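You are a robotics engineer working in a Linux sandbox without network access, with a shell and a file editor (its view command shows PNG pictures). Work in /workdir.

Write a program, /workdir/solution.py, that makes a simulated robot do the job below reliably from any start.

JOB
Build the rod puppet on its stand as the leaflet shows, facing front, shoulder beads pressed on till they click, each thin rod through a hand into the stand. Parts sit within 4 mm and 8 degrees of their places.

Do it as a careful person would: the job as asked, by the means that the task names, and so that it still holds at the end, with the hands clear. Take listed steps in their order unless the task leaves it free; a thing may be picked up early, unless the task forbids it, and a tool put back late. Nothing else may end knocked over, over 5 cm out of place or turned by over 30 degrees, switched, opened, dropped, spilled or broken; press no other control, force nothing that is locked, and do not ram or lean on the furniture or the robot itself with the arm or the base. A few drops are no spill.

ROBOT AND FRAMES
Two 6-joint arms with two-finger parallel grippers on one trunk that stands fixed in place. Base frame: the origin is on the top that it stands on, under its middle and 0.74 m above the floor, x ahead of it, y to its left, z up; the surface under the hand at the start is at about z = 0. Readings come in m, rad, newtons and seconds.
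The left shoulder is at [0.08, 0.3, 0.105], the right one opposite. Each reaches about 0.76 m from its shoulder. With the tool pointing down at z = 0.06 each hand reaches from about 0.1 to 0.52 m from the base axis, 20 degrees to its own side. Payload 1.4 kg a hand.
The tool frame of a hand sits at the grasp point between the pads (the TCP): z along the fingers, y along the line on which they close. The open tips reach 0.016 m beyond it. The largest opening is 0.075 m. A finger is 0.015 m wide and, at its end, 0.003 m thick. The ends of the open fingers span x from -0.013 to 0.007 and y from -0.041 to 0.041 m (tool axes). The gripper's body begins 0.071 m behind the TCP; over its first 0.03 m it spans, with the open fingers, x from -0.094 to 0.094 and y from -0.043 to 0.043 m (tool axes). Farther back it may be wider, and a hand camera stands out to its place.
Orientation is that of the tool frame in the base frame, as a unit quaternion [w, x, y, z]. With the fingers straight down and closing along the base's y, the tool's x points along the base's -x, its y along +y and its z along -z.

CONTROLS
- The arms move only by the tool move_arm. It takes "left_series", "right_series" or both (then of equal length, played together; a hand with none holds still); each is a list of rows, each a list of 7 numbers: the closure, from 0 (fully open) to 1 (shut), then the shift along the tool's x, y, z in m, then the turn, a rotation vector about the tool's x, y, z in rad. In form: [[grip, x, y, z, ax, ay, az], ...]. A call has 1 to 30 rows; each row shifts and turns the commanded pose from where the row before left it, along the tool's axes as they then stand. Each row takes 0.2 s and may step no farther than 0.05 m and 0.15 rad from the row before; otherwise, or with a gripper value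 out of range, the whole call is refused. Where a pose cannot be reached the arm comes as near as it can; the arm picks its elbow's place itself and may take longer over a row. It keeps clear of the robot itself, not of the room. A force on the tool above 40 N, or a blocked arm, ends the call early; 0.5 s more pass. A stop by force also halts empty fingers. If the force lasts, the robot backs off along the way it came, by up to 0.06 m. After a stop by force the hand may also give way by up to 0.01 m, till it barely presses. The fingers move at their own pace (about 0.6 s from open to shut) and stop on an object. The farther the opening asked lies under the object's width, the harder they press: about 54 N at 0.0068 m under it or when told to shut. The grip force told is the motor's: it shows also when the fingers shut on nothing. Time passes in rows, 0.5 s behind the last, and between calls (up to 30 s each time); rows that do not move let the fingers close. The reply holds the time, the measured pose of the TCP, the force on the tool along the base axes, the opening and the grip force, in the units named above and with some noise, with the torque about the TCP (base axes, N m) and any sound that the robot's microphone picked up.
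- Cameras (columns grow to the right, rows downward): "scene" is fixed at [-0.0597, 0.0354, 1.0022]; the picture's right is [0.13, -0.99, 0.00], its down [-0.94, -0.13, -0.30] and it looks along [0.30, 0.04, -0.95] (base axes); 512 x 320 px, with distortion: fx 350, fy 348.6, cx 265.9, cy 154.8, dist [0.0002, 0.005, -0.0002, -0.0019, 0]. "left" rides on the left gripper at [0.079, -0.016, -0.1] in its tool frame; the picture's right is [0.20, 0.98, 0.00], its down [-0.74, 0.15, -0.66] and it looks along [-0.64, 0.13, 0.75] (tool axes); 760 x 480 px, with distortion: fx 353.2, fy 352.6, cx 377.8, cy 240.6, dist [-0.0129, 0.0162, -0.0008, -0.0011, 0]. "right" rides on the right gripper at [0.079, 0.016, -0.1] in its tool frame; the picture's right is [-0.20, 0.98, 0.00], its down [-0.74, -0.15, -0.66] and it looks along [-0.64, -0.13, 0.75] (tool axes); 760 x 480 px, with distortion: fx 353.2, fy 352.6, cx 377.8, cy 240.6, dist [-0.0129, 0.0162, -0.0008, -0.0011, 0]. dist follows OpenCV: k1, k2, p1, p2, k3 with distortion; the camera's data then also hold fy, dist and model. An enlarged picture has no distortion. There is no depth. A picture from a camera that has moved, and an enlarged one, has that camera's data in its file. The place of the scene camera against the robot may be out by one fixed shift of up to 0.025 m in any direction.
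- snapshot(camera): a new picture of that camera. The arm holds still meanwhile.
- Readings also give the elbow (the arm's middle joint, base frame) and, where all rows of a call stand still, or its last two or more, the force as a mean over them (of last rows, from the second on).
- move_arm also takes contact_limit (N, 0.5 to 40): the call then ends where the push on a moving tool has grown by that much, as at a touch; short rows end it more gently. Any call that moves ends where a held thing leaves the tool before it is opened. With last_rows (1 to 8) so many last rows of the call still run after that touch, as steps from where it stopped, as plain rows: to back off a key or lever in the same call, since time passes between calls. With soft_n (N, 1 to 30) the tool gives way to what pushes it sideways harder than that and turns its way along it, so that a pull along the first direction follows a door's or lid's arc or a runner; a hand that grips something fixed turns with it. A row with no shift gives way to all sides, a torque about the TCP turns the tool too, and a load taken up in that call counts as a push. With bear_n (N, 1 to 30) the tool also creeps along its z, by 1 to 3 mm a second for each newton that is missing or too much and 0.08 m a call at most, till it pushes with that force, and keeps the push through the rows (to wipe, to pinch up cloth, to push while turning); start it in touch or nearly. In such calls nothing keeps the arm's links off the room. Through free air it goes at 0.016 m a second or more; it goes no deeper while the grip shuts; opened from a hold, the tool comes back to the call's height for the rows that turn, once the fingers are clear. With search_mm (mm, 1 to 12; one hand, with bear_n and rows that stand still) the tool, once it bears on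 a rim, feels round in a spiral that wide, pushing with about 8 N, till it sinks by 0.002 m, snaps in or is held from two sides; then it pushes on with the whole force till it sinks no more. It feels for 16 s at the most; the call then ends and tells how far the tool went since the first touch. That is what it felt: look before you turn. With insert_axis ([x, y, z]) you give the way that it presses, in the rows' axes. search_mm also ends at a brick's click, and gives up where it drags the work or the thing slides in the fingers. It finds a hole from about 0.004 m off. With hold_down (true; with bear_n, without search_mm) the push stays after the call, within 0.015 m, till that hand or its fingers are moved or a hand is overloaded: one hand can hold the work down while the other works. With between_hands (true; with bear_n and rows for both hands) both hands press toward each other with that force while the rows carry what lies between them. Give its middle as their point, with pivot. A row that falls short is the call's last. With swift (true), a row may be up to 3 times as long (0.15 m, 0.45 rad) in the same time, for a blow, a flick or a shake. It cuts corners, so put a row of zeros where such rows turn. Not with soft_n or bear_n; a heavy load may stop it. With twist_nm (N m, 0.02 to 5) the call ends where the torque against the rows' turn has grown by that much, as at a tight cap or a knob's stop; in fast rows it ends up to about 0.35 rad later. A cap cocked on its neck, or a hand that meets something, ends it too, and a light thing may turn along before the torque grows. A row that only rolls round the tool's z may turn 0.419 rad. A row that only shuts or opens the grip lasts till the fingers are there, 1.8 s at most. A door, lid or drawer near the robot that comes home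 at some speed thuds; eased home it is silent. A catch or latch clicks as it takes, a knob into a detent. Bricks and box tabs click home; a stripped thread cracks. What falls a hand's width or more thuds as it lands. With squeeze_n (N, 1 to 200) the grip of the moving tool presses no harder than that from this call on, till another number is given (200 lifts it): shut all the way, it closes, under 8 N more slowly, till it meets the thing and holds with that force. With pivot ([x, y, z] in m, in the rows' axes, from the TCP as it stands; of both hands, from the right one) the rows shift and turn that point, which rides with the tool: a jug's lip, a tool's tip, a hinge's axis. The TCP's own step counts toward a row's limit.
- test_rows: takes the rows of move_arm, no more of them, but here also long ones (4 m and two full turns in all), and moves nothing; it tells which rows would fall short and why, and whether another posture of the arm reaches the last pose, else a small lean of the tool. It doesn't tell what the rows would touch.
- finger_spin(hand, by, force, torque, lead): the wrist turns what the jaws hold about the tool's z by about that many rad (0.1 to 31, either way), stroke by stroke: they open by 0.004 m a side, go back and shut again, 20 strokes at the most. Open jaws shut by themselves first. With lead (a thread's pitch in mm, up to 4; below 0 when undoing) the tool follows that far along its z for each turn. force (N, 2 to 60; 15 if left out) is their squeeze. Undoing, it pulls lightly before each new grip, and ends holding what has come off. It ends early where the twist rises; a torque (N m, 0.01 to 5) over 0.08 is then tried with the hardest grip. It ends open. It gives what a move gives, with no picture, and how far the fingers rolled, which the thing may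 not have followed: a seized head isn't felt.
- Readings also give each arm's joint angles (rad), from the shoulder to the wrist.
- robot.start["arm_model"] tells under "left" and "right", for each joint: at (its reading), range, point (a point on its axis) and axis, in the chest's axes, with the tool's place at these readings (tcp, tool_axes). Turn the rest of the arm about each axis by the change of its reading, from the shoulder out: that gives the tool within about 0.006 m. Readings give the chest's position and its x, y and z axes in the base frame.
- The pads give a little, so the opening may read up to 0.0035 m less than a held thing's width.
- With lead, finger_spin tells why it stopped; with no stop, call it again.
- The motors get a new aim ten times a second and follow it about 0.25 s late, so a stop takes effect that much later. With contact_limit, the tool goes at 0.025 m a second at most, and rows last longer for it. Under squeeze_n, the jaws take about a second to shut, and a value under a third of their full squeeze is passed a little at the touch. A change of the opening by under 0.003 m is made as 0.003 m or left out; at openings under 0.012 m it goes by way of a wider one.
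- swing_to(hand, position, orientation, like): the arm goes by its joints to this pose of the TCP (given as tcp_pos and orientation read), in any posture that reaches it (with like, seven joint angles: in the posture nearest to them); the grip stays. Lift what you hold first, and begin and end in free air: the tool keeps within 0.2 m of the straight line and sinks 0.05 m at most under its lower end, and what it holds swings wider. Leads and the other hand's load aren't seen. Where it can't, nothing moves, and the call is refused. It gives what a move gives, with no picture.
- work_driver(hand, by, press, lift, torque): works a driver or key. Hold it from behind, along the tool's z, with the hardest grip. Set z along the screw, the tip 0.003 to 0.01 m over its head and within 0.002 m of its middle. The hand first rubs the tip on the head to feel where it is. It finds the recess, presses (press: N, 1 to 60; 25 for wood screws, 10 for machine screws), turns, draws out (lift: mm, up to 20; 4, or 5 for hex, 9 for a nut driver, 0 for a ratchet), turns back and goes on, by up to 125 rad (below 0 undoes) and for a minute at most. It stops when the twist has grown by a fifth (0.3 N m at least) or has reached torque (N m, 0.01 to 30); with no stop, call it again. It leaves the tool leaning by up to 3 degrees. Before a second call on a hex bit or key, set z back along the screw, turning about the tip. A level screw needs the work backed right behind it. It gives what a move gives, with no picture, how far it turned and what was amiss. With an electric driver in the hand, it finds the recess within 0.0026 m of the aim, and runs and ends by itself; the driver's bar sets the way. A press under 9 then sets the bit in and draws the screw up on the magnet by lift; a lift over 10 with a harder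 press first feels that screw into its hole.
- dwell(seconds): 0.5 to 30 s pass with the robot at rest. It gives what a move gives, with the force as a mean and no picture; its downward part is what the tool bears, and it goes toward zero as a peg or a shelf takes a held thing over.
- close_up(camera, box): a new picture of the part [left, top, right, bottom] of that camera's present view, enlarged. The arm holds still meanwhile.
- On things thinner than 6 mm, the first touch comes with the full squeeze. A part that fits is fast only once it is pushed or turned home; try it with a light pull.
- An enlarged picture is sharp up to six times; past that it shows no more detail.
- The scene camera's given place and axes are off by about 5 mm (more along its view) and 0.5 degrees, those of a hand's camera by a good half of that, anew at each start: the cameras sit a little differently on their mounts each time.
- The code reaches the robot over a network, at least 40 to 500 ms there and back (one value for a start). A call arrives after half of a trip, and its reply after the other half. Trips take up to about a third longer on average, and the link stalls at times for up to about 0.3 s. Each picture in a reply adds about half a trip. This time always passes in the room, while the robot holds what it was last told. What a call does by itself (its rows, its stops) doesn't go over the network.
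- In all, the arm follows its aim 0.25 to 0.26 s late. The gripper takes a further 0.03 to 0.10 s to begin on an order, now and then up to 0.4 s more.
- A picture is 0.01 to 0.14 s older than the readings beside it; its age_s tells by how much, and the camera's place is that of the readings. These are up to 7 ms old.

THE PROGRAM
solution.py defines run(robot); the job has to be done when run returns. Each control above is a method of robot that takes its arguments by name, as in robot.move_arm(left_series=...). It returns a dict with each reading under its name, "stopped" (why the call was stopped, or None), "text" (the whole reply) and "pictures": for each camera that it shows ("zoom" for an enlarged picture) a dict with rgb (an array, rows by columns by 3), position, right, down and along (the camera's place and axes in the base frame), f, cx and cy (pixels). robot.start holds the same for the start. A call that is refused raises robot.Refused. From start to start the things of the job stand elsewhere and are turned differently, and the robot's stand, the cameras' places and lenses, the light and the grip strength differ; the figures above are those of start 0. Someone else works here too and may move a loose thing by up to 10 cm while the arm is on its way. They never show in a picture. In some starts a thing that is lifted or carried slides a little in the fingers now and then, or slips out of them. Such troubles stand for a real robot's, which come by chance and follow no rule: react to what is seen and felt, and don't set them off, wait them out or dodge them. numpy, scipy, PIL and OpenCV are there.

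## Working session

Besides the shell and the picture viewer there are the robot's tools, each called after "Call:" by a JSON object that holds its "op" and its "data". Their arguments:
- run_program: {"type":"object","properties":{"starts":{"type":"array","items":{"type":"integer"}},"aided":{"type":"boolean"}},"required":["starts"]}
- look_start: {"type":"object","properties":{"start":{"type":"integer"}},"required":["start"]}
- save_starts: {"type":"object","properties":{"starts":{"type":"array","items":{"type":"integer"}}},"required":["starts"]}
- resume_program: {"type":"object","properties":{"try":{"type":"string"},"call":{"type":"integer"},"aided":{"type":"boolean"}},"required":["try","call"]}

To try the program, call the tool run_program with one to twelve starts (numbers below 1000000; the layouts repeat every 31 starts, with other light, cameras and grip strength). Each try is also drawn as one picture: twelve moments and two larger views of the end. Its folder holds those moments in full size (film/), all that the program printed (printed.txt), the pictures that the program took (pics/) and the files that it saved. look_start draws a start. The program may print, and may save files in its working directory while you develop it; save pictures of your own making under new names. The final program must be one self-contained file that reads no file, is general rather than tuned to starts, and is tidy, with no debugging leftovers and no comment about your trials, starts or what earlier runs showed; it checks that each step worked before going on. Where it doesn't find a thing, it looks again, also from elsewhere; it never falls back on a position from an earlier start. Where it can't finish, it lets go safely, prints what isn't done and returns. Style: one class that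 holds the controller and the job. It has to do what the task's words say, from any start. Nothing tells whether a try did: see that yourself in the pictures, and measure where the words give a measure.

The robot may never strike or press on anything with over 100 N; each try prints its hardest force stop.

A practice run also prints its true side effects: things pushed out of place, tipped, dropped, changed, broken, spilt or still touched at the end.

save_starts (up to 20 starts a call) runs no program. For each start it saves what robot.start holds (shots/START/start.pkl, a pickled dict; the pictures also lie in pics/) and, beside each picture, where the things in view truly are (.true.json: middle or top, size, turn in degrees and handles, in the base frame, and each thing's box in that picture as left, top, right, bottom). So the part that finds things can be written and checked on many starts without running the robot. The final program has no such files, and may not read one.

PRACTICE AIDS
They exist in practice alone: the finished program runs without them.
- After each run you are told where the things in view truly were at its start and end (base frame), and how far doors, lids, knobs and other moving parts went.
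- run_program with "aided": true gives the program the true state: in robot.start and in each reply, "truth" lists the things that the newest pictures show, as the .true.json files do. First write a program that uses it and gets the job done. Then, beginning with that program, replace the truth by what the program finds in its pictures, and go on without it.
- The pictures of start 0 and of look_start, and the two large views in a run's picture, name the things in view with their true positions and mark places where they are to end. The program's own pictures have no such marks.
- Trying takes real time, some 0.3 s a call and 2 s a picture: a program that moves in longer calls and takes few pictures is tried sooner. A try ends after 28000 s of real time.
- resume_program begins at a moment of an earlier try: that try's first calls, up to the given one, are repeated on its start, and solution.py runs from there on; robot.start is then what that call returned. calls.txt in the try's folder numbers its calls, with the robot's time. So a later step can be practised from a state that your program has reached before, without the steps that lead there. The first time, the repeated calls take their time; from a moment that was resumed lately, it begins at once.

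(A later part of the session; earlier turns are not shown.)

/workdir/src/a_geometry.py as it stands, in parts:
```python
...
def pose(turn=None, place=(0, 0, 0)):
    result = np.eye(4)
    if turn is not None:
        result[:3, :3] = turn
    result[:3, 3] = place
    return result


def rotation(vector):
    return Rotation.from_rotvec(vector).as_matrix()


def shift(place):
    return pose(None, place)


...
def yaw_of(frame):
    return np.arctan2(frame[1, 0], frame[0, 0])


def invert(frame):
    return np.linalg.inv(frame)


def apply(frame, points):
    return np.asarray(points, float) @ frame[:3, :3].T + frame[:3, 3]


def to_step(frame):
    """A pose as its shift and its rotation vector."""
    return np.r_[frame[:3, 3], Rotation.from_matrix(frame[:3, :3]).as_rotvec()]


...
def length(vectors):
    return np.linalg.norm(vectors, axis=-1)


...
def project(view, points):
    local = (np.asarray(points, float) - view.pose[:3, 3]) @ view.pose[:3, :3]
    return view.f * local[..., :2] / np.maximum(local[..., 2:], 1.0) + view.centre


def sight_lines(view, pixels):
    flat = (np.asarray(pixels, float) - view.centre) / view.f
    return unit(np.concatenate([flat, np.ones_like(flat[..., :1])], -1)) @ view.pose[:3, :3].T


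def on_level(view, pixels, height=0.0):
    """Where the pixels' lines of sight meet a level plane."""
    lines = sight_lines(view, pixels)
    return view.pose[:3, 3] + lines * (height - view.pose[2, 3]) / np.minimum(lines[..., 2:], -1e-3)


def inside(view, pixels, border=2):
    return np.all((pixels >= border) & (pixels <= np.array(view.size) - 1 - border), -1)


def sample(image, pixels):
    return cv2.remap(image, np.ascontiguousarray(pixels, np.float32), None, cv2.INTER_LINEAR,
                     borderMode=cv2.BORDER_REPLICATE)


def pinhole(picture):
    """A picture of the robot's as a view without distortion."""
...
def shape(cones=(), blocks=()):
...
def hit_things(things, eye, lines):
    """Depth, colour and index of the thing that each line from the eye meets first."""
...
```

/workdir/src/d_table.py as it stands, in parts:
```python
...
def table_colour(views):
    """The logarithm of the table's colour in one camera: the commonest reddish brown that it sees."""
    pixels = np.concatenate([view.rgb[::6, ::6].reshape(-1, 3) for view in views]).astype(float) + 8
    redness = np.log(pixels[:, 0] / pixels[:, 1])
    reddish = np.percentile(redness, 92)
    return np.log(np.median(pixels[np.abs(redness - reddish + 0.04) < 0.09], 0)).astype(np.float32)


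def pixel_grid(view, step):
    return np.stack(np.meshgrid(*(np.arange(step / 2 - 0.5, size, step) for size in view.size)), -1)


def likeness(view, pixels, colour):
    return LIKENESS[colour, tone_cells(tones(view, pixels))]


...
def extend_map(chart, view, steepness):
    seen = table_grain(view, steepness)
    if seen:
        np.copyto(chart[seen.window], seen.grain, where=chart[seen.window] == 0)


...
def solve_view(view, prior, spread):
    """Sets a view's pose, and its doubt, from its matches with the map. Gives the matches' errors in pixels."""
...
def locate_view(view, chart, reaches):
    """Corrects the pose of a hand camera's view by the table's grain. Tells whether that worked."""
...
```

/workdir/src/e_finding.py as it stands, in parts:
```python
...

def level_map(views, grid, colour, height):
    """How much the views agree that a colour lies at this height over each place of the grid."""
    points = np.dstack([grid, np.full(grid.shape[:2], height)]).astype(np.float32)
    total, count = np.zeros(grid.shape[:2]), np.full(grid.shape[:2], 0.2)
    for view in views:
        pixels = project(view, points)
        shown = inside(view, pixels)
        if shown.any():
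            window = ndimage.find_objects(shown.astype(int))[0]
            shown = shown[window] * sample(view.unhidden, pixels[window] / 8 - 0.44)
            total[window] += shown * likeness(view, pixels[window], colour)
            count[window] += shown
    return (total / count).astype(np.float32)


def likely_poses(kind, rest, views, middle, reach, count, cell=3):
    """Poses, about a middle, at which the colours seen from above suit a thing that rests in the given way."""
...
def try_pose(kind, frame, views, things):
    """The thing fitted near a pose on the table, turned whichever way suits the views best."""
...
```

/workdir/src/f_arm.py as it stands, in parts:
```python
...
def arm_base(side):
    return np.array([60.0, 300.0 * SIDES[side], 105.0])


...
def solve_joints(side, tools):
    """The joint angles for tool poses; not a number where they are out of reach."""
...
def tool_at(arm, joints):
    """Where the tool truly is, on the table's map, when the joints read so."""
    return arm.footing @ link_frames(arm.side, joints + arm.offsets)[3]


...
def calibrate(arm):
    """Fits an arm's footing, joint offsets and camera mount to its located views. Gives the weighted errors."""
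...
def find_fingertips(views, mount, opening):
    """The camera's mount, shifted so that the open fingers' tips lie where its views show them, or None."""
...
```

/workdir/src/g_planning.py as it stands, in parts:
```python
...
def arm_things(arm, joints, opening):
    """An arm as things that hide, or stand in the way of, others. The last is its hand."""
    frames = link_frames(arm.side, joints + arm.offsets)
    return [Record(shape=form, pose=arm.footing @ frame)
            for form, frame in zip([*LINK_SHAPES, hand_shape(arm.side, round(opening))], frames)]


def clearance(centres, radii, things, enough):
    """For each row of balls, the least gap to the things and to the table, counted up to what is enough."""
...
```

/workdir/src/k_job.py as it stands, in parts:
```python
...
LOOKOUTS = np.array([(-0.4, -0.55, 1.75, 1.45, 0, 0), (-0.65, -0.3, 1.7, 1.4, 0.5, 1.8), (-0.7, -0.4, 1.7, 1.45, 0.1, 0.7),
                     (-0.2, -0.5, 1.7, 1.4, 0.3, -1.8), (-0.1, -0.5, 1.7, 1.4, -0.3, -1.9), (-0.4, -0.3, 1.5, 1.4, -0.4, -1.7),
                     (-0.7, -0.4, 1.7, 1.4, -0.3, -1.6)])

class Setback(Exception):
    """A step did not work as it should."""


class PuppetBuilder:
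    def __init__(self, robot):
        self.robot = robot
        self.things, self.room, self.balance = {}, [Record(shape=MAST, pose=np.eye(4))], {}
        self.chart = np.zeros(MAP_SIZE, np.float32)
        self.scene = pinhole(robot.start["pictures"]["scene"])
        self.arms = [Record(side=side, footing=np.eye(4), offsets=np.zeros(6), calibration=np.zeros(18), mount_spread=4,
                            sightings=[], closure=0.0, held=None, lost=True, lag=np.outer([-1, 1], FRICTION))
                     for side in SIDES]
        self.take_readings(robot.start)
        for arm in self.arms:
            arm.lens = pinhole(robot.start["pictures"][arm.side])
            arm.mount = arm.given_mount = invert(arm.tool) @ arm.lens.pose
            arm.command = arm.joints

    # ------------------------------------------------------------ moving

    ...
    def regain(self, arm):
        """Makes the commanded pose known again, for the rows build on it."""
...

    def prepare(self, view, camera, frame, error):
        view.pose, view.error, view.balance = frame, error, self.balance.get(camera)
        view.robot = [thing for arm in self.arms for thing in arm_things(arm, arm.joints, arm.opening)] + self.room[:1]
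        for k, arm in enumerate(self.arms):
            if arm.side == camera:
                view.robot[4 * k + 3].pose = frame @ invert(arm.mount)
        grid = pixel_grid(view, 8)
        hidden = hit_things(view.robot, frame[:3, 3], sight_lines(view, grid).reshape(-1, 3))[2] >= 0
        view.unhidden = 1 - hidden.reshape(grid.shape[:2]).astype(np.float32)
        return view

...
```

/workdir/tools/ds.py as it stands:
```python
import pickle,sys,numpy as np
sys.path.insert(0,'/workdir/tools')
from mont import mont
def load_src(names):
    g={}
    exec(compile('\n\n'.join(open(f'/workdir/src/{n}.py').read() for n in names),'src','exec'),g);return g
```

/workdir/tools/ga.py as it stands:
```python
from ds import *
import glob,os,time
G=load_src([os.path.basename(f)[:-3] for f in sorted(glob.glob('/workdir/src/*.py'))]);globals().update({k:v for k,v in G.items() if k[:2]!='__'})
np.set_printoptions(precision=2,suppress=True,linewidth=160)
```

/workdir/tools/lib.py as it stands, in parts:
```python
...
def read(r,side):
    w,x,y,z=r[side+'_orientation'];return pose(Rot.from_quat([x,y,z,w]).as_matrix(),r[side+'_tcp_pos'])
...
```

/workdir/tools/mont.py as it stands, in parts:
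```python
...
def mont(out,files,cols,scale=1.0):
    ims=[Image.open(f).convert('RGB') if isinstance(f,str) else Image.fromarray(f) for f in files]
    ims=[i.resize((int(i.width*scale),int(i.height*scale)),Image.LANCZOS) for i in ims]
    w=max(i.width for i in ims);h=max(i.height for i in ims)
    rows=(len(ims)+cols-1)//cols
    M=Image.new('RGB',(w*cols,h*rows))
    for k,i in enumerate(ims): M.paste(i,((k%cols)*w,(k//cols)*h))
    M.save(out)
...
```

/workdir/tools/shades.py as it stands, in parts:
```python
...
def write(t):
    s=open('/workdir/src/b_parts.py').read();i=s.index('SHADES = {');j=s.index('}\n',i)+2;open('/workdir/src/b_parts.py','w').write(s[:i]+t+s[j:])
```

View /workdir/tmp/m.png

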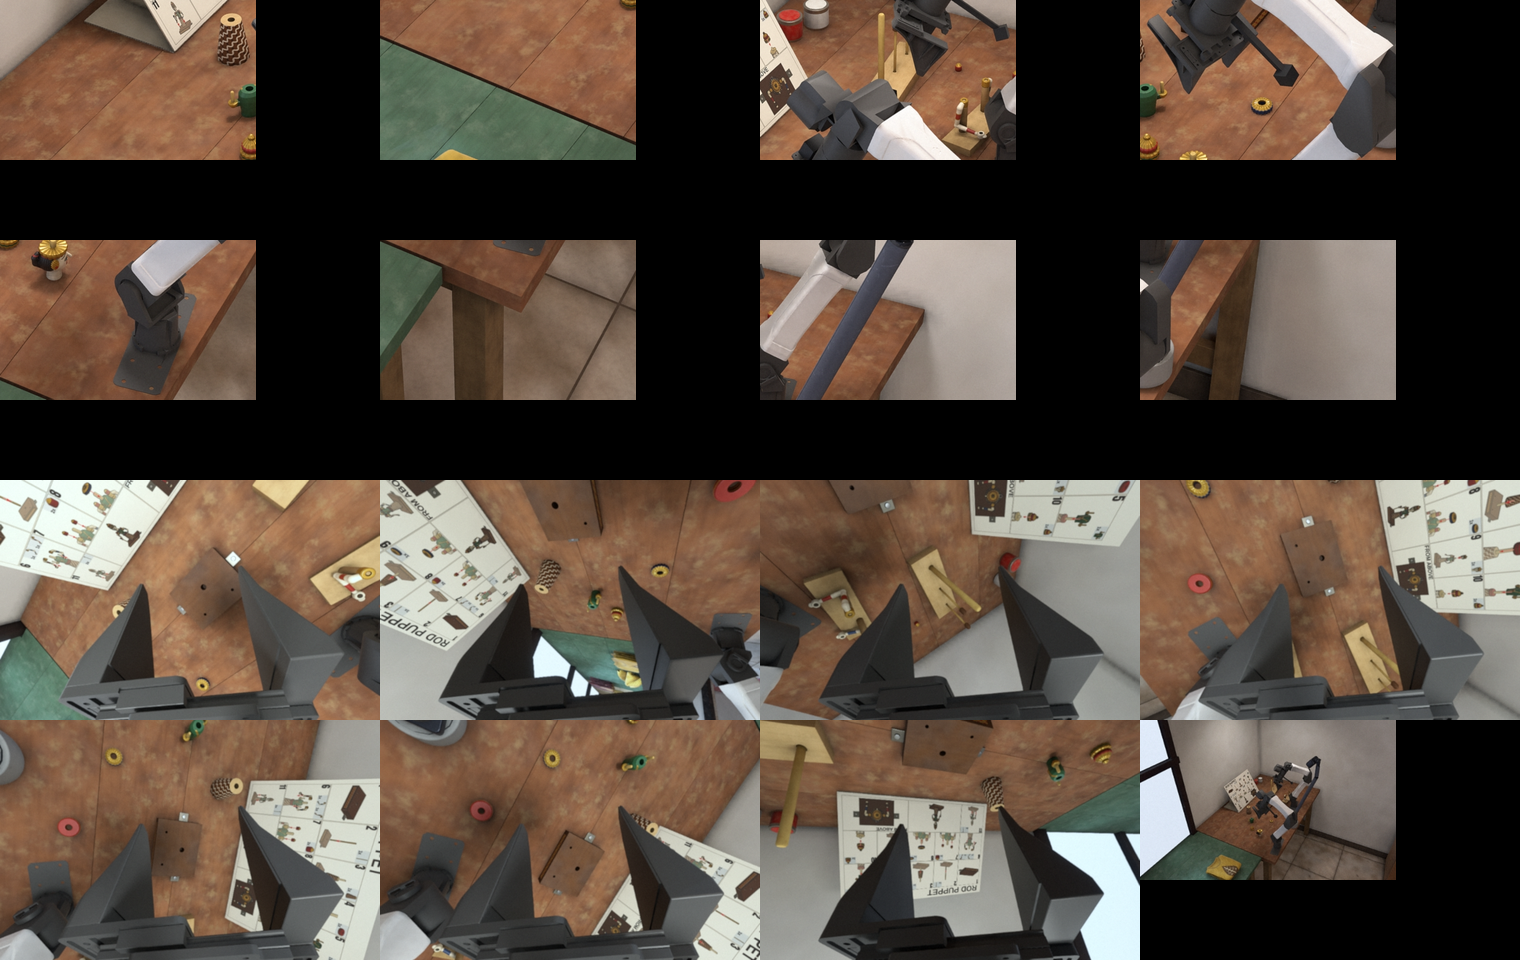

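```bash
cd /workdir && python - <<'E'
s=open('src/k_job.py').read()
i=s.index("    def prepare(self")
s=s[:i]+'''    def view_of(self, camera, picture):
        view = pinhole(picture)
        view.camera, view.postures = camera, [(arm.joints, arm.opening) for arm in self.arms]
        view.balance = self.balance[camera] if camera in self.balance else table_colour([view])
        return view

    def add_robot(self, view):
        """Notes in a view what the robot itself hides."""
        view.robot = self.room[:1]
        for arm, posture in zip(self.arms, view.postures):
            view.robot += arm_things(arm, *posture)
            if arm.side == view.camera:
                view.robot[-1].pose = view.pose @ invert(arm.mount)
        grid = pixel_grid(view, 8)
        hidden = hit_things(view.robot, view.pose[:3, 3], sight_lines(view, grid).reshape(-1, 3))[2] >= 0
        view.unhidden = 1 - hidden.reshape(grid.shape[:2]).astype(np.float32)
        return view

    def locate(self, arm, view):
        """Places a hand camera's view by the table's grain where that shows, else by the arm's joints."""
        view.pose = tool_at(arm, view.joints) @ arm.mount
        view.located = locate_view(view, self.chart, (8, 3) if len(arm.sightings) > 6 else (70, 10, 3))
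        view.error = 0.3 if view.located else 1.2
        if view.located:
            view.sighting = Record(**{**vars(view), "rgb": None})
            arm.sightings.append(view.sighting)
            calibrate(arm)
            arm.tool = tool_at(arm, arm.joints)

    def snapshot(self, arm):
        view = self.view_of(arm.side, self.robot.snapshot(camera=arm.side)["pictures"][arm.side])
        view.joints = arm.joints
        self.locate(arm, view)
        return self.add_robot(view)

    def enlarge(self, view, pixel, zoom):
        half = np.array(view.size) / zoom / 2
        pixel = np.clip(pixel, half, view.size - half)
        reply = self.robot.close_up(camera=view.camera, box=[int(round(v)) for v in (*(pixel - half), *(pixel + half))])
        part = self.view_of(view.camera, reply["pictures"]["zoom"])
        part.pose, part.error = view.pose, view.error
        return self.add_robot(part)

    def scan_table(self):
        """Enlarged views of the scene camera that together cover the table before the robot."""
        self.scene.rgb = self.robot.snapshot(camera="scene")["pictures"]["scene"]["rgb"]
        self.scene.balance = self.balance.setdefault("scene", table_colour([self.scene]))
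        zoom = np.clip(1.2 * length(self.scene.pose[:3, 3] - (300, 0, 0)) / self.scene.f, 2, 6)
        grid = pixel_grid(self.scene, 2)
        near = (np.abs(on_level(self.scene, grid)[..., :2] - TABLE_MIDDLE) < TABLE_REACH).all(-1)
        pixels = grid[ndimage.binary_opening(near & (likeness(self.scene, grid, TABLE) > 0.3))]
        tile = 0.96 * np.array(self.scene.size) / zoom
        tiles, counts = np.unique((pixels - pixels.min(0)) // tile, axis=0, return_counts=True)
        return [self.enlarge(self.scene, pixels.min(0) + (index + 0.5) * tile, zoom)
                for index in tiles[counts * 4 > 0.06 * tile.prod()]]

    def level_scene(self):
        """Corrects the scene camera's tilt and height, so that the hands' views agree best with its map."""
        given = self.scene.pose
        sightings = [(s, s.pose, on_level(s, s.pixels), project(self.scene, s.places))
                     for arm in self.arms for s in arm.sightings]

        def errors(change):
            tilt = rotation([change[0] / 1000, change[1] / 1000, 0])
            self.scene.pose, gaps = pose(tilt @ given[:3, :3], given[:3, 3] + change[2] * UP), [change / 10]
            for sighting, first, places, pixels in sightings:
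                sighting.places = on_level(self.scene, pixels)
                sighting.pose = shift((sighting.places - places).mean(0)) @ first
                gaps.append(np.arcsinh(solve_view(sighting, sighting.pose, 30).ravel() / 0.4))
            return np.concatenate(gaps + [calibrate(arm) for arm in self.arms if arm.sightings])

        change = np.zeros(3)
        for _ in range(2):
            gaps = errors(change)
            change -= np.linalg.lstsq(np.array([errors(change + step) - gaps for step in 2 * np.eye(3)]).T / 2, gaps)[0]
        errors(change)

    def survey(self):
        """Raises both arms, maps the table and calibrates the arms against that map. Gives the views."""
        for arm in self.arms:
            self.sweep(arm, [arm.joints - [0, 0.6, 0, 0, 0, 0]])
            self.regain(arm)
            self.sweep(arm, arm.lookouts[:1])
        tiles, views = self.scan_table(), []
        for tile in tiles:
            extend_map(self.chart, tile, 0.3)
        for arm in self.arms:
            seen = []
            for lookout in np.roll(arm.lookouts, -1, 0):
                self.sweep(arm, [lookout])
                seen.append(self.snapshot(arm))
            self.balance[arm.side] = table_colour(seen)
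            mount = find_fingertips(seen, arm.given_mount, arm.opening)
            if mount is not None:
                arm.given_mount, arm.mount_spread = mount, 0.1
            views += [(arm, view) for view in seen]
        self.level_scene()
        self.chart[:] = 0
        for tile in tiles:
            tile.pose = self.scene.pose
            extend_map(self.chart, tile, 0.3)
        views.sort(key=lambda entry: -len(entry[1].pixels) * entry[1].located)
        for arm, view in 2 * views:
            view.balance = self.balance[arm.side]
            if view.located:
                arm.sightings = [s for s in arm.sightings if s is not view.sighting]
            self.locate(arm, view)
            if view.located:
                extend_map(self.chart, view, 0.6)
        if min(len(arm.sightings) for arm in self.arms) < 3:
            raise Setback("a hand's camera does not find its place on the table")
        return [self.add_robot(view) for view in tiles + [view for _, view in views]]
'''
s=s.replace('''        self.scene = pinhole(robot.start["pictures"]["scene"])
''','')
s=s.replace('''            arm.command = arm.joints

''','''            arm.command, arm.lookouts = arm.joints, LOOKOUTS * np.where([1, 0, 0, 0, 1, 1], SIDES[arm.side], 1)
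        self.scene = self.view_of("scene", robot.start["pictures"]["scene"])
        self.scene.error = 0.5

''',1)
s=s.replace('''

class Setback''','''
TABLE_MIDDLE, TABLE_REACH = np.array([300, 0]), np.array([400, 720])


class Setback''',1).replace("])\n\nTABLE_MIDDLE","])\nTABLE_MIDDLE")
open('src/k_job.py','w').write(s)
E
cat runs/008_start2/pics/020_left.json; echo; cat runs/008_start2/pics/010_zoom.json; echo; head -c 700 shots/2/pics/000_scene.true.json; echo; head -5 runs/008_start2/calls.txt | cut -c1-200
cat > tools/replay.py <<'E'
from ga import *
import json
from PIL import Image
def picture(f):
    p=json.load(open(f[:-4]+'.json'));p['rgb']=np.array(Image.open(f).convert('RGB'));return p
class Fake:
    def __init__(s,run,start):
        s.start=pickle.load(open(f'/workdir/shots/{start}/start.pkl','rb'));s.files=[f for f in sorted(glob.glob(f'/workdir/runs/{run}/pics/*.png')) if '/000_' not in f]
    def snapshot(s,camera):
        p=picture(s.files.pop(0))
        for a in s.b.arms:
            if a.side==camera:
                a.joints=solve_joints(camera,pinhole(p).pose@invert(a.m0));a.tool=tool_at(a,a.joints)
        return {'pictures':{camera:p}}
    def close_up(s,camera,box): return {'pictures':{'zoom':picture(s.files.pop(0))}}
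def survey(run,start):
    r=Fake(run,start);b=r.b=PuppetBuilder(r)
    for a in b.arms: a.m0=a.mount
    def sweep(arm,c,*k): arm.joints=arm.command=np.array(c[-1])
    b.sweep=sweep;b.regain=lambda a:None
    V=b.survey();del b.sweep,b.regain;b.robot=None
    return b,V
if __name__=='__main__':
  for s in map(int,sys.argv[1:]):
    t=time.time();b,V=survey(f'008_start{s}',s)
    print(s,'%.1f'%(time.time()-t),[len(v.pixels)*v.located for v in V if v.camera!='scene'],[(to_step(invert(shift(arm_base(a.side)))@a.footing@shift(arm_base(a.side)))[:3],np.sqrt(np.mean(calibrate(a)**2)).round(2)) for a in b.arms])
    pickle.dump((vars(b),V),open(f'/workdir/tmp/survey{s}.pkl','wb'))
E
OPENBLAS_NUM_THREADS=1 python tools/replay.py 2 0 1 3 4 5 6 7 8 9 10 13; rm runs/008_*/survey.pkl
```

```text
{"position": [0.3078, 0.2901, 0.3881], "right": [0.7542, -0.5794, 0.3089], "down": [-0.6491, -0.7287, 0.2181], "along": [0.0987, -0.365, -0.9257], "f": 353.2, "cx": 377.8, "cy": 240.6, "fy": 352.6, "dist": [-0.0129, 0.0162, -0.0008, -0.0011, 0], "model": "radial", "age_s": 0.085}
{"position": [-0.28, 1.5606, 1.4032], "right": [-0.9508, -0.3099, 0.0], "down": [-0.1782, 0.5468, -0.8181], "along": [0.2535, -0.7778, -0.5751], "f": 2601.2, "cx": 750.5, "cy": -72.5, "age_s": 0.1}
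{"time_s": 0.0, "things": [{"name": "thick main rod", "centre": [0.349, -0.426, 0.101], "size": [0.012, 0.012, 0.19], "yaw": -93.0, "tilt": 0, "foot_top_z": [0.006, 0.196], "box": [262, 119, 264, 146]}, {"name": "batik puppet skirt", "centre": [0.462, -0.041, 0.039], "size": [0.056, 0.056, 0.078], "yaw": 58.0, "tilt": 0, "foot_top_z": [0.0, 0.078], "box": [212, 176, 223, 190]}, {"name": "red sash ring", "centre": [0.108, -0.129, 0.007], "size": [0.04, 0.04, 0.014], "yaw": 180.0, "tilt": 0, "foot_top_z": [0.0, 0.014], "box": [286, 185, 294, 191]}, {"name": "green puppet torso", "centre": [0.379, 0.084, 0.027], "size": [0.074, 0.031, 0.053], "yaw": 42.0, "tilt": 0, "foot_top_z": [0.0, 0.053], 
1 2.9 s move_arm
2 3.9 s swing_to
3 7.2 s move_arm
4 10.2 s move_arm
5 11.3 s swing_to
2 9.1 [270, 115, 229, 201, 201, 181, 113, 178, 108, 123, 169, 186, 221, 65] [(array([25.01, -2.58, -3.61]), np.float64(1.12)), (array([23.26, -4.12, -1.84]), np.float64(1.51))]
0 11.3 [196, 166, 186, 213, 147, 177, 126, 144, 99, 208, 125, 136, 171, 51] [(array([15.11, -1.53, -1.88]), np.float64(1.15)), (array([11.91, -4.33, -2.32]), np.float64(1.07))]
1 12.7 [259, 260, 221, 227, 222, 215, 279, 201, 143, 182, 102, 95, 143, 126] [(array([-18.61,   2.08,  -4.71]), np.float64(1.0)), (array([-3.3 , -1.04, -2.57]), np.float64(1.12))]
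3 12.4 [236, 186, 184, 192, 175, 209, 146, 135, 220, 176, 108, 189, 106, 171] [(array([3.82, 3.93, 1.24]), np.float64(1.03)), (array([20.7 , -4.71, -2.46]), np.float64(0.97))]
4 12.8 [239, 281, 220, 205, 169, 206, 161, 171, 186, 204, 152, 149, 90, 118] [(array([ -1.55, -12.91,  -0.74]), np.float64(1.13)), (array([ 17.92, -20.24,  -1.07]), np.float64(1.16))]
5 12.4 [252, 182, 167, 196, 175, 139, 185, 116, 183, 187, 125, 150, 101, 84] [(array([-6.81, 10.94, -1.82]), np.float64(0.93)), (array([-19.78,   4.14,  -1.43]), np.float64(1.07))]
6 13.0 [277, 202, 196, 181, 190, 181, 200, 155, 122, 215, 194, 107, 176, 157] [(array([ 5.99, -3.72, -2.41]), np.float64(1.26)), (array([ -3.31, -12.3 ,   0.46]), np.float64(1.27))]
7 13.1 [277, 215, 212, 209, 197, 202, 166, 173, 147, 128, 165, 136, 131, 78] [(array([  1.47, -15.57,   2.07]), np.float64(1.29)), (array([ 16.  , -30.84,   0.13]), np.float64(1.23))]
8 12.2 [249, 202, 198, 188, 177, 203, 153, 132, 173, 121, 195, 171, 88, 134] [(array([ 2.95, -3.12, -1.41]), np.float64(1.11)), (array([ -4.33, -12.8 ,  -0.39]), np.float64(1.25))]
9 12.1 [244, 170, 199, 155, 172, 175, 170, 111, 183, 117, 128, 164, 92, 101] [(array([-6.26, -8.78, -0.89]), np.float64(1.19)), (array([-17.2 , -18.72,  -1.43]), np.float64(1.08))]
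10 12.8 [295, 215, 225, 202, 213, 171, 269, 177, 133, 149, 125, 173, 64, 100] [(array([21.65,  8.89, -1.77]), np.float64(1.01)), (array([13.7 ,  8.31, -1.94]), np.float64(0.97))]
13 11.8 [252, 199, 187, 165, 148, 166, 121, 113, 197, 143, 159, 182, 74, 116] [(array([26.71, 12.02, -0.14]), np.float64(1.11)), (array([17.96,  5.94, -1.89]), np.float64(1.08))]
```

```bash
cd /workdir && cat >> src/e_finding.py <<'E'


def find_standing(kind, views, things, middle=TABLE_MIDDLE, reach=TABLE_REACH, tries=4):
    """Fits of a thing that stands on the table, clear of the known things, the best first."""
    frames = likely_poses(kind, np.eye(4), views, middle, reach, 30)
    frames = [frame for frame in frames if clearance(apply(frame, [[12 * UP]]), np.zeros(1), things, 10)[0] > 9]
    return sorted((try_pose(kind, frame, views, things) for frame in frames[:tries]), key=lambda thing: -thing.support)
E
python - <<'E'
s=open('/workdir/src/k_job.py').read()
l="TABLE_MIDDLE, TABLE_REACH = np.array([300, 0]), np.array([400, 720])\n"
s=s.replace(l,'');open('/workdir/src/k_job.py','w').write(s)
s=open('/workdir/src/e_finding.py').read()
s=s.replace("def level_map",l+"\n\ndef level_map",1);open('/workdir/src/e_finding.py','w').write(s)
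E
cat > tools/tfind.py <<'E'
from ga import *
import json
NAMES={'skirt':'batik puppet skirt','sash':'red sash ring','torso':'green puppet torso','collar':'blue collar','head':'white-faced puppet head','crown':'gold puppet crown','bead':'red shoulder bead','rod holder':'rod holder','arm holder':'arm holder'}
def truth(s):
    T={}
    for f in glob.glob(f'/workdir/shots/{s}/pics/*.true.json'):
        for t in json.load(open(f))['things']: T[(t['name'],tuple(t['centre']))]=t
    return list(T.values())
def load(s):
    d,V=pickle.load(open(f'/workdir/tmp/survey{s}.pkl','rb'));b=PuppetBuilder.__new__(PuppetBuilder);vars(b).update(d);return b,V
if __name__=='__main__':
  for s in map(int,sys.argv[1:]):
    b,V=load(s);known=[];T=truth(s);t0=time.time();out=[]
    for kind in ['stand','rod holder','arm holder','skirt','torso','head','crown','sash','collar','bead']:
        F=find_standing(kind,V,known,tries=8 if kind=='bead' else 4)
        n=2 if kind=='bead' else 1
        txt=''
        for f in F[:n]:
            c=apply(f.pose,f.shape.middle);cand=[t for t in T if t['name']==NAMES.get(kind)]
            if cand:
                t=min(cand,key=lambda t:length(np.array(t['centre'][:2])*1000-c[:2]))
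                txt+=' d%d'%length(np.array(t['centre'][:2])*1000-c[:2])+(' y%d'%((np.degrees(yaw_of(f.pose))-t['yaw']+90+180)%360-180) if kind not in ROUND else '')
            else: txt+=' (%d,%d,%d)'%(c[0],c[1],np.degrees(yaw_of(f.pose)))
        known+=F[:n]
        out.append(kind[:5]+txt+' ['+' '.join('%d'%(100*f.support) for f in F[:n+1])+']')
    print(s,'%.0fs'%(time.time()-t0),'; '.join(out),flush=True)
E
export OPENBLAS_NUM_THREADS=1; (python tools/tfind.py 0 1 2 3 4 5 > tmp/o1 2>&1 &  python tools/tfind.py 6 7 8 9 10 13 > tmp/o2 2>&1; wait); cat tmp/o1 tmp/o2
```

```text
0 16s stand (350,17,170) [53 22]; rod h d15 y0 [58 58]; arm h (158,-150,-154) [60 29]; skirt d14 [60 10]; torso d17 y179 [55 10]; head d17 y-1 [63 16]; crown d18 [29 11]; sash d15 [78 53]; colla d16 [64 11]; bead d309 d312 [35 33 28]
1 13s stand (323,-189,171) [47 34]; rod h d14 y0 [47 43]; arm h d10 y0 [63 31]; skirt d12 [60 21]; torso d15 y0 [56 22]; head d13 y0 [66 19]; crown d11 [27 16]; sash d12 [78 32]; colla d12 [61 15]; bead d10 d1132 [34 25 24]
2 12s stand (361,-193,171) [51 33]; rod h d1129 y-85 [32 26]; arm h d998 y-172 [24 22]; skirt d26 [46 12]; torso d25 y0 [57 17]; head d21 y0 [56 10]; crown d23 [24 11]; sash d24 [70 34]; colla (227,15,0) [63 15]; bead d29 d383 [57 29 28]
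3 16s stand (387,127,170) [52 26]; rod h d158 y9 [35 34]; arm h d426 y170 [32 17]; skirt d18 [60 13]; torso d18 y179 [53 26]; head d17 y0 [57 13]; crown d15 [30 16]; sash d15 [81 54]; colla d14 [61 11]; bead (645,-292,0) (674,-270,0) [34 30 28]
4 16s stand (341,-70,170) [51 13]; rod h d24 y0 [60 22]; arm h d23 y0 [58 32]; skirt (-103,-61,0) [21 19]; torso d14 y-179 [60 20]; head d18 y0 [62 24]; crown d19 [31 13]; sash d17 [75 46]; colla d19 [66 17]; bead (595,-494,0) (622,-469,0) [38 36 34]
5 15s stand (313,-42,-144) [48 35]; rod h d8 y-179 [65 42]; arm h d8 y0 [61 33]; skirt d12 [61 13]; torso d11 y0 [57 9]; head d12 y0 [57 17]; crown d14 [24 14]; sash d11 [70]; colla d11 [58 18]; bead d7 d62 [51 46 9]
6 16s stand (368,46,170) [55 27]; rod h d13 y-179 [61 30]; arm h d12 y0 [61 33]; skirt d7 [59 15]; torso d4 y0 [59 21]; head d6 y0 [62 47]; crown d6 [22 7]; sash d9 [74 49]; colla d4 [75 35]; bead (623,-373,0) (643,-347,0) [39 38 33]
7 16s stand (355,-2,170) [55 12]; rod h d34 y0 [52 26]; arm h d30 y0 [61 35]; skirt d31 [57 13]; torso d32 y0 [57 10]; head d27 y0 [62 16]; crown d28 [21 12]; sash d25 [80 47]; colla d27 [54 17]; bead (610,-430,0) (635,-404,0) [34 33 26]
8 14s stand (380,46,170) [58 36]; rod h d16 y0 [61 33]; arm h (186,-163,-165) [56 31]; skirt d14 [58 10]; torso d9 y0 [60 12]; head d11 y0 [51 14]; crown d16 [29 10]; sash d13 [74 48]; colla d15 [67 6]; bead d403 d389 [35 29 27]
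9 14s stand (314,-164,-144) [53 36]; rod h d18 y0 [65 23]; arm h d19 y0 [59 34]; skirt d15 [51 16]; torso d17 y179 [53 11]; head d16 y0 [64 15]; crown d15 [22 13]; sash d16 [75]; colla d17 [59 17]; bead d19 d19 [59 57 4]
10 14s stand (353,-44,170) [56 22]; rod h d120 y-170 [37 30]; arm h d476 y171 [12 10]; skirt d21 [62 22]; torso d28 y179 [61 17]; head d17 y0 [61 20]; crown d25 [26 13]; sash d21 [80 46]; colla d23 [67 40]; bead d15 d83 [68 47 37]
13 16s stand (105,620,80) [62 53]; rod h d24 y0 [50 37]; arm h d19 y0 [53 31]; skirt d25 [65 13]; torso d22 y-179 [48 9]; head d28 y0 [70 12]; crown d27 [27 8]; sash d19 [66 50]; colla (307,399,0) [53 45]; bead d426 d409 [40 33 31]
```

```bash
cd /workdir && cat > tools/cover.py <<'E'
from tfind import *
def ortho(V,T=()):
    grid=np.stack(np.meshgrid(np.arange(750,-150,-2.),np.arange(750,-750,-2.),indexing='ij'),-1);P=np.dstack([grid,0*grid[...,0]])
    acc=np.zeros((*grid.shape[:2],3));n=np.zeros(grid.shape[:2]);nh=n.copy()
    for v in V:
        px=project(v,P);w=inside(v,px)*sample(v.unhidden,px/8-.44);w=w*(v.f/length(P-v.pose[:3,3])>0.5)
        acc+=w[...,None]*sample(v.rgb,px);n+=w
    return (acc/np.maximum(n,1e-3)[...,None]*np.minimum(0.15+n/3,1)[...,None]).astype(np.uint8)
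if __name__=='__main__':
    mont('/workdir/tmp/m.png',[ortho(load(int(s))[1]) for s in sys.argv[1:]],2)
E
python tools/cover.py 3 4 10 2
```

```text
(no output)
```

View /workdir/tmp/m.png

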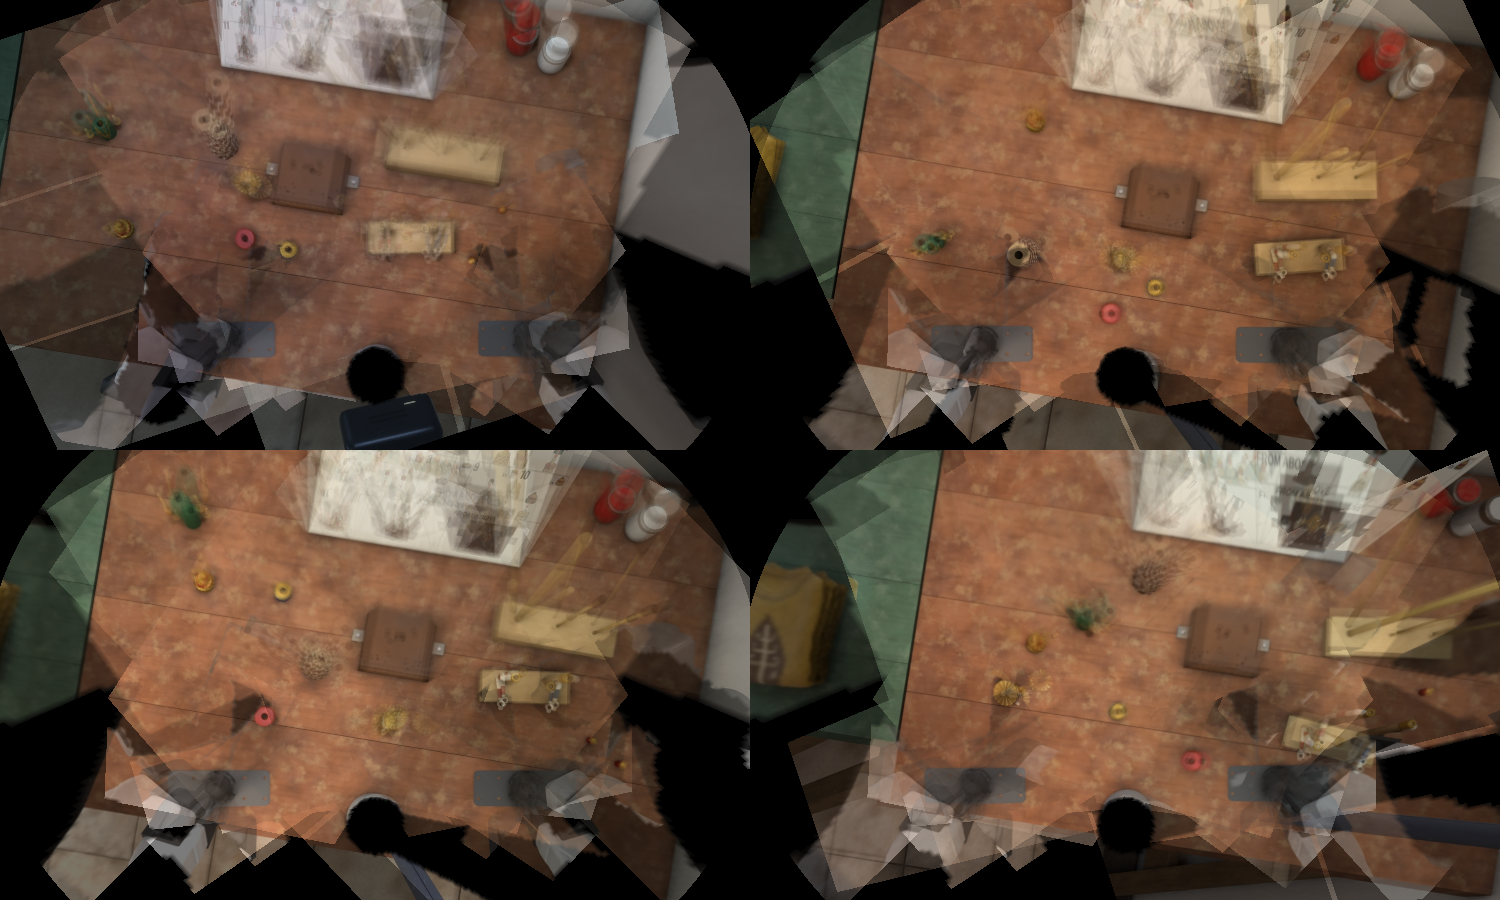

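```bash
cd /workdir && cat tools/shades.py tools/dv.py && cat > tmp/t.py <<'E'
import sys;sys.path.insert(0,'/workdir/tools')
from tfind import *
for s in (2,3,10):
    b,V=load(s)
    print(s,np.array([table_colour([v])-v.balance for v in V]).T.round(2)[[1]],np.array([np.diff(table_colour([v])-v.balance) for v in V]).T.round(2))
d=pickle.load(open('/workdir/tmp/shade0.pkl','rb'));print(type(d),{k:np.shape(v) for k,v in d.items()})
E
python tmp/t.py
```

```text
import numpy as np
NAMES='TABLE WOOD GOLD RED GREEN BLUE WHITE BLACK BROWN BATIK GREY BORE'.split()
def gmm(X,k):
    o=np.argsort(X@np.linalg.eigh(np.cov((X*[3,3,1]).T))[1][:,-1]);mu=np.array([c.mean(0) for c in np.array_split(X[o],k)]);sd=np.tile(X.std(0),(k,1));w=np.ones(k)/k
    for _ in range(60):
        p=w*np.exp(-.5*(((X[:,None]-mu)/sd)**2).sum(2))/sd.prod(1);r=p/(p.sum(1,keepdims=True)+0.3);w=r.sum(0)/r.sum();mu=r.T@X/r.sum(0)[:,None];sd=np.sqrt(r.T@X**2/r.sum(0)[:,None]-mu**2+np.array([.02,.02,.06])**2)
    return w,mu,sd
def text(S,K):
    out='SHADES = {\n'
    for c,n in enumerate(NAMES):
        w,mu,sd=gmm(np.concatenate(S[c]),K[c]);sd=np.sqrt(sd**2+np.array([.025,.035,.12])**2)
        rows=['('+', '.join('%.2f'%v for v in(*m,*s))+')' for m,s in zip(mu,sd)]
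        out+=f'    {n}: ['+(',\n'+' '*(7+len(n))).join(', '.join(rows[i:i+2]) for i in range(0,len(rows),2))+'],\n'
    return out+'}\n'
def write(t):
    s=open('/workdir/src/b_parts.py').read();i=s.index('SHADES = {');j=s.index('}\n',i)+2;open('/workdir/src/b_parts.py','w').write(s[:i]+t+s[j:])
from ds import *
import cv2,time
G=load_src(['a_geometry','b_parts','c_fitting']);globals().update({k:v for k,v in G.items() if k[:2]!='__'})
np.set_printoptions(precision=2,suppress=True,linewidth=160)
def views(n,scale=1.0):
    D=pickle.load(open(f'/workdir/tmp/{n}.pkl','rb'));V={};bal={}
    for cam in('scene','left','right'):
        px=np.concatenate([d[2]['rgb'][::8,::8].reshape(-1,3) for d in D if d[1]==cam and 'dist' in d[2]]).astype(float)
        m=(px[:,0]>1.25*px[:,1])&(px[:,1]>px[:,2]);bal[cam]=np.log(np.median(px[m],0)+8).astype(np.float32)
    for i,d in enumerate(D):
        if 'C' not in d[2]: continue
        v=pinhole(d[2]);v.pose=d[2]['C'].copy();v.pose[:3,3]*=1000/scale;v.balance=bal[d[1]];v.robot=[];v.error=0.3;v.cam=d[1];v.tag=d[0];v.r=d[3];v.i=i;V[i]=v
    return V
def overlay(v,things,others=(),size=480,margin=1.1,allv=None):
    c=np.mean([apply(t.pose,t.shape.middle) for t in things],0);r=max(t.shape.radius+length(apply(t.pose,t.shape.middle)-c) for t in things)
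    E=[visible_edges(t,v,[o for o in[*things,*others,*v.robot] if o is not t]) for t in things]
    P=np.concatenate([project(v,e.points) for e in E])
    if len(P)<3: return np.zeros((size,size,3),np.uint8)
    m=(P.min(0)+P.max(0))/2;h=(P.max(0)-P.min(0)).max()/2*margin+4;k=size/2/h
    A=np.array([[k,0,size/2-k*m[0]],[0,k,size/2-k*m[1]]])
    im=cv2.warpAffine(v.rgb,A,(size,size),flags=cv2.INTER_CUBIC);im=(255*(im/255)**0.75).astype(np.uint8)
    for p in P@A[:,:2].T+A[:,2]: cv2.circle(im,(int(p[0]*16),int(p[1]*16)),18,(0,255,255),-1,cv2.LINE_AA,4)
    cv2.putText(im,str(getattr(v,'i','')),(3,14),0,0.5,(255,255,0),1)
    return im
def tri(*obs):
    A=np.zeros((3,3));b=np.zeros(3)
    for v,u in obs:
        d=sight_lines(v,u);M=np.eye(3)-np.outer(d,d);A+=M;b+=M@v.pose[:3,3]
    p=np.linalg.solve(A,b);return p,[round(float(length(project(v,p)-u)),1) for v,u in obs]
def pview(v,T,xr,yr,res,grid=10):
    xs=np.arange(xr[0],xr[1],res);ys=np.arange(yr[1],yr[0],-res);Gd=np.stack(np.meshgrid(xs,ys),-1)
    im=sample(v.rgb,project(v,apply(T,np.dstack([Gd,0*Gd[...,0]]))));im=(255*(im/255)**0.7).astype(np.uint8);o=im.copy()
    for x in np.arange(np.ceil(xr[0]/grid)*grid,xr[1],grid):
        u=int(round((x-xr[0])/res));cv2.line(o,(u,0),(u,9999),(0,255,255),1)
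        for z in im,o: cv2.putText(z,'%d'%x,(u+2,12),0,0.42,(255,255,0),1)
    for y in np.arange(np.ceil(yr[0]/grid)*grid,yr[1],grid):
        w=int(round((yr[1]-y)/res));cv2.line(o,(0,w),(9999,w),(0,255,255),1)
        for z in im,o: cv2.putText(z,'%d'%y,(2,w-2),0,0.42,(255,255,0),1)
    return cv2.addWeighted(im,0.7,o,0.3,0)
def tviews(n):
    s=pickle.load(open('/workdir/tmp/sim.pkl','rb'))[n];V=views(n,abs(s[0]))
    T=invert(upright(s[1].real/abs(s[0]),s[1].imag/abs(s[0]),np.angle(s[0])))
    for v in V.values(): v.pose=T@v.pose
    return V
2 [[ 0.5   0.52  0.46  0.55  0.37  0.1   0.39 -0.02  0.04 -0.27  0.    0.03  0.09  0.02 -0.18  0.18 -0.02 -0.17  0.05  0.01 -0.01 -0.09]] [[-0.04 -0.04 -0.05 -0.04 -0.05  0.02 -0.06 -0.05  0.01 -0.01  0.    0.    0.01  0.   -0.01  0.   -0.02 -0.01 -0.   -0.01 -0.02 -0.  ]
 [-0.04 -0.03 -0.04 -0.04 -0.03 -0.04 -0.03 -0.03 -0.01  0.    0.    0.   -0.01  0.01  0.01  0.    0.01  0.   -0.01  0.    0.01  0.01]]
3 [[ 0.19  0.17 -0.06  0.13  0.11  0.09  0.09  0.01  0.05  0.01 -0.06  0.04  0.01  0.01  0.   -0.04 -0.02 -0.04  0.11  0.02 -0.16  0.05  0.13  0.03 -0.12]] [[-0.01 -0.03 -0.02 -0.   -0.01 -0.01 -0.01  0.01 -0.01 -0.02  0.02 -0.01 -0.01 -0.   -0.01 -0.   -0.01 -0.01 -0.01 -0.   -0.   -0.   -0.01  0.03 -0.01]
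 [-0.01 -0.01 -0.01  0.    0.01  0.01 -0.01  0.    0.01  0.    0.    0.01  0.    0.    0.01 -0.01  0.01 -0.01  0.01  0.01 -0.01 -0.01 -0.   -0.   -0.01]]
10 [[-0.02  0.14  0.19  0.03  0.15  0.17  0.17 -0.07 -0.07  0.13  0.13  0.05  0.02 -0.02  0.    0.1   0.02  0.12 -0.01  0.04 -0.21  0.08 -0.23 -0.04 -0.15]] [[-0.01 -0.   -0.    0.01  0.01 -0.01 -0.02  0.02 -0.01 -0.01 -0.01 -0.   -0.    0.01  0.01 -0.   -0.    0.    0.01  0.    0.01 -0.   -0.    0.02 -0.01]
 [-0.01 -0.01 -0.02 -0.    0.01  0.   -0.01  0.01 -0.01  0.    0.   -0.   -0.01 -0.01  0.   -0.    0.01 -0.01 -0.   -0.   -0.   -0.    0.   -0.01 -0.02]]Traceback (most recent call last):
  File "/workdir/tmp/t.py", line 6, in <module>
    d=pickle.load(open('/workdir/tmp/shade0.pkl','rb'));print(type(d),{k:np.shape(v) for k,v in d.items()})
                                                                                                ^^^^^^^
AttributeError: 'list' object has no attribute 'items'
```

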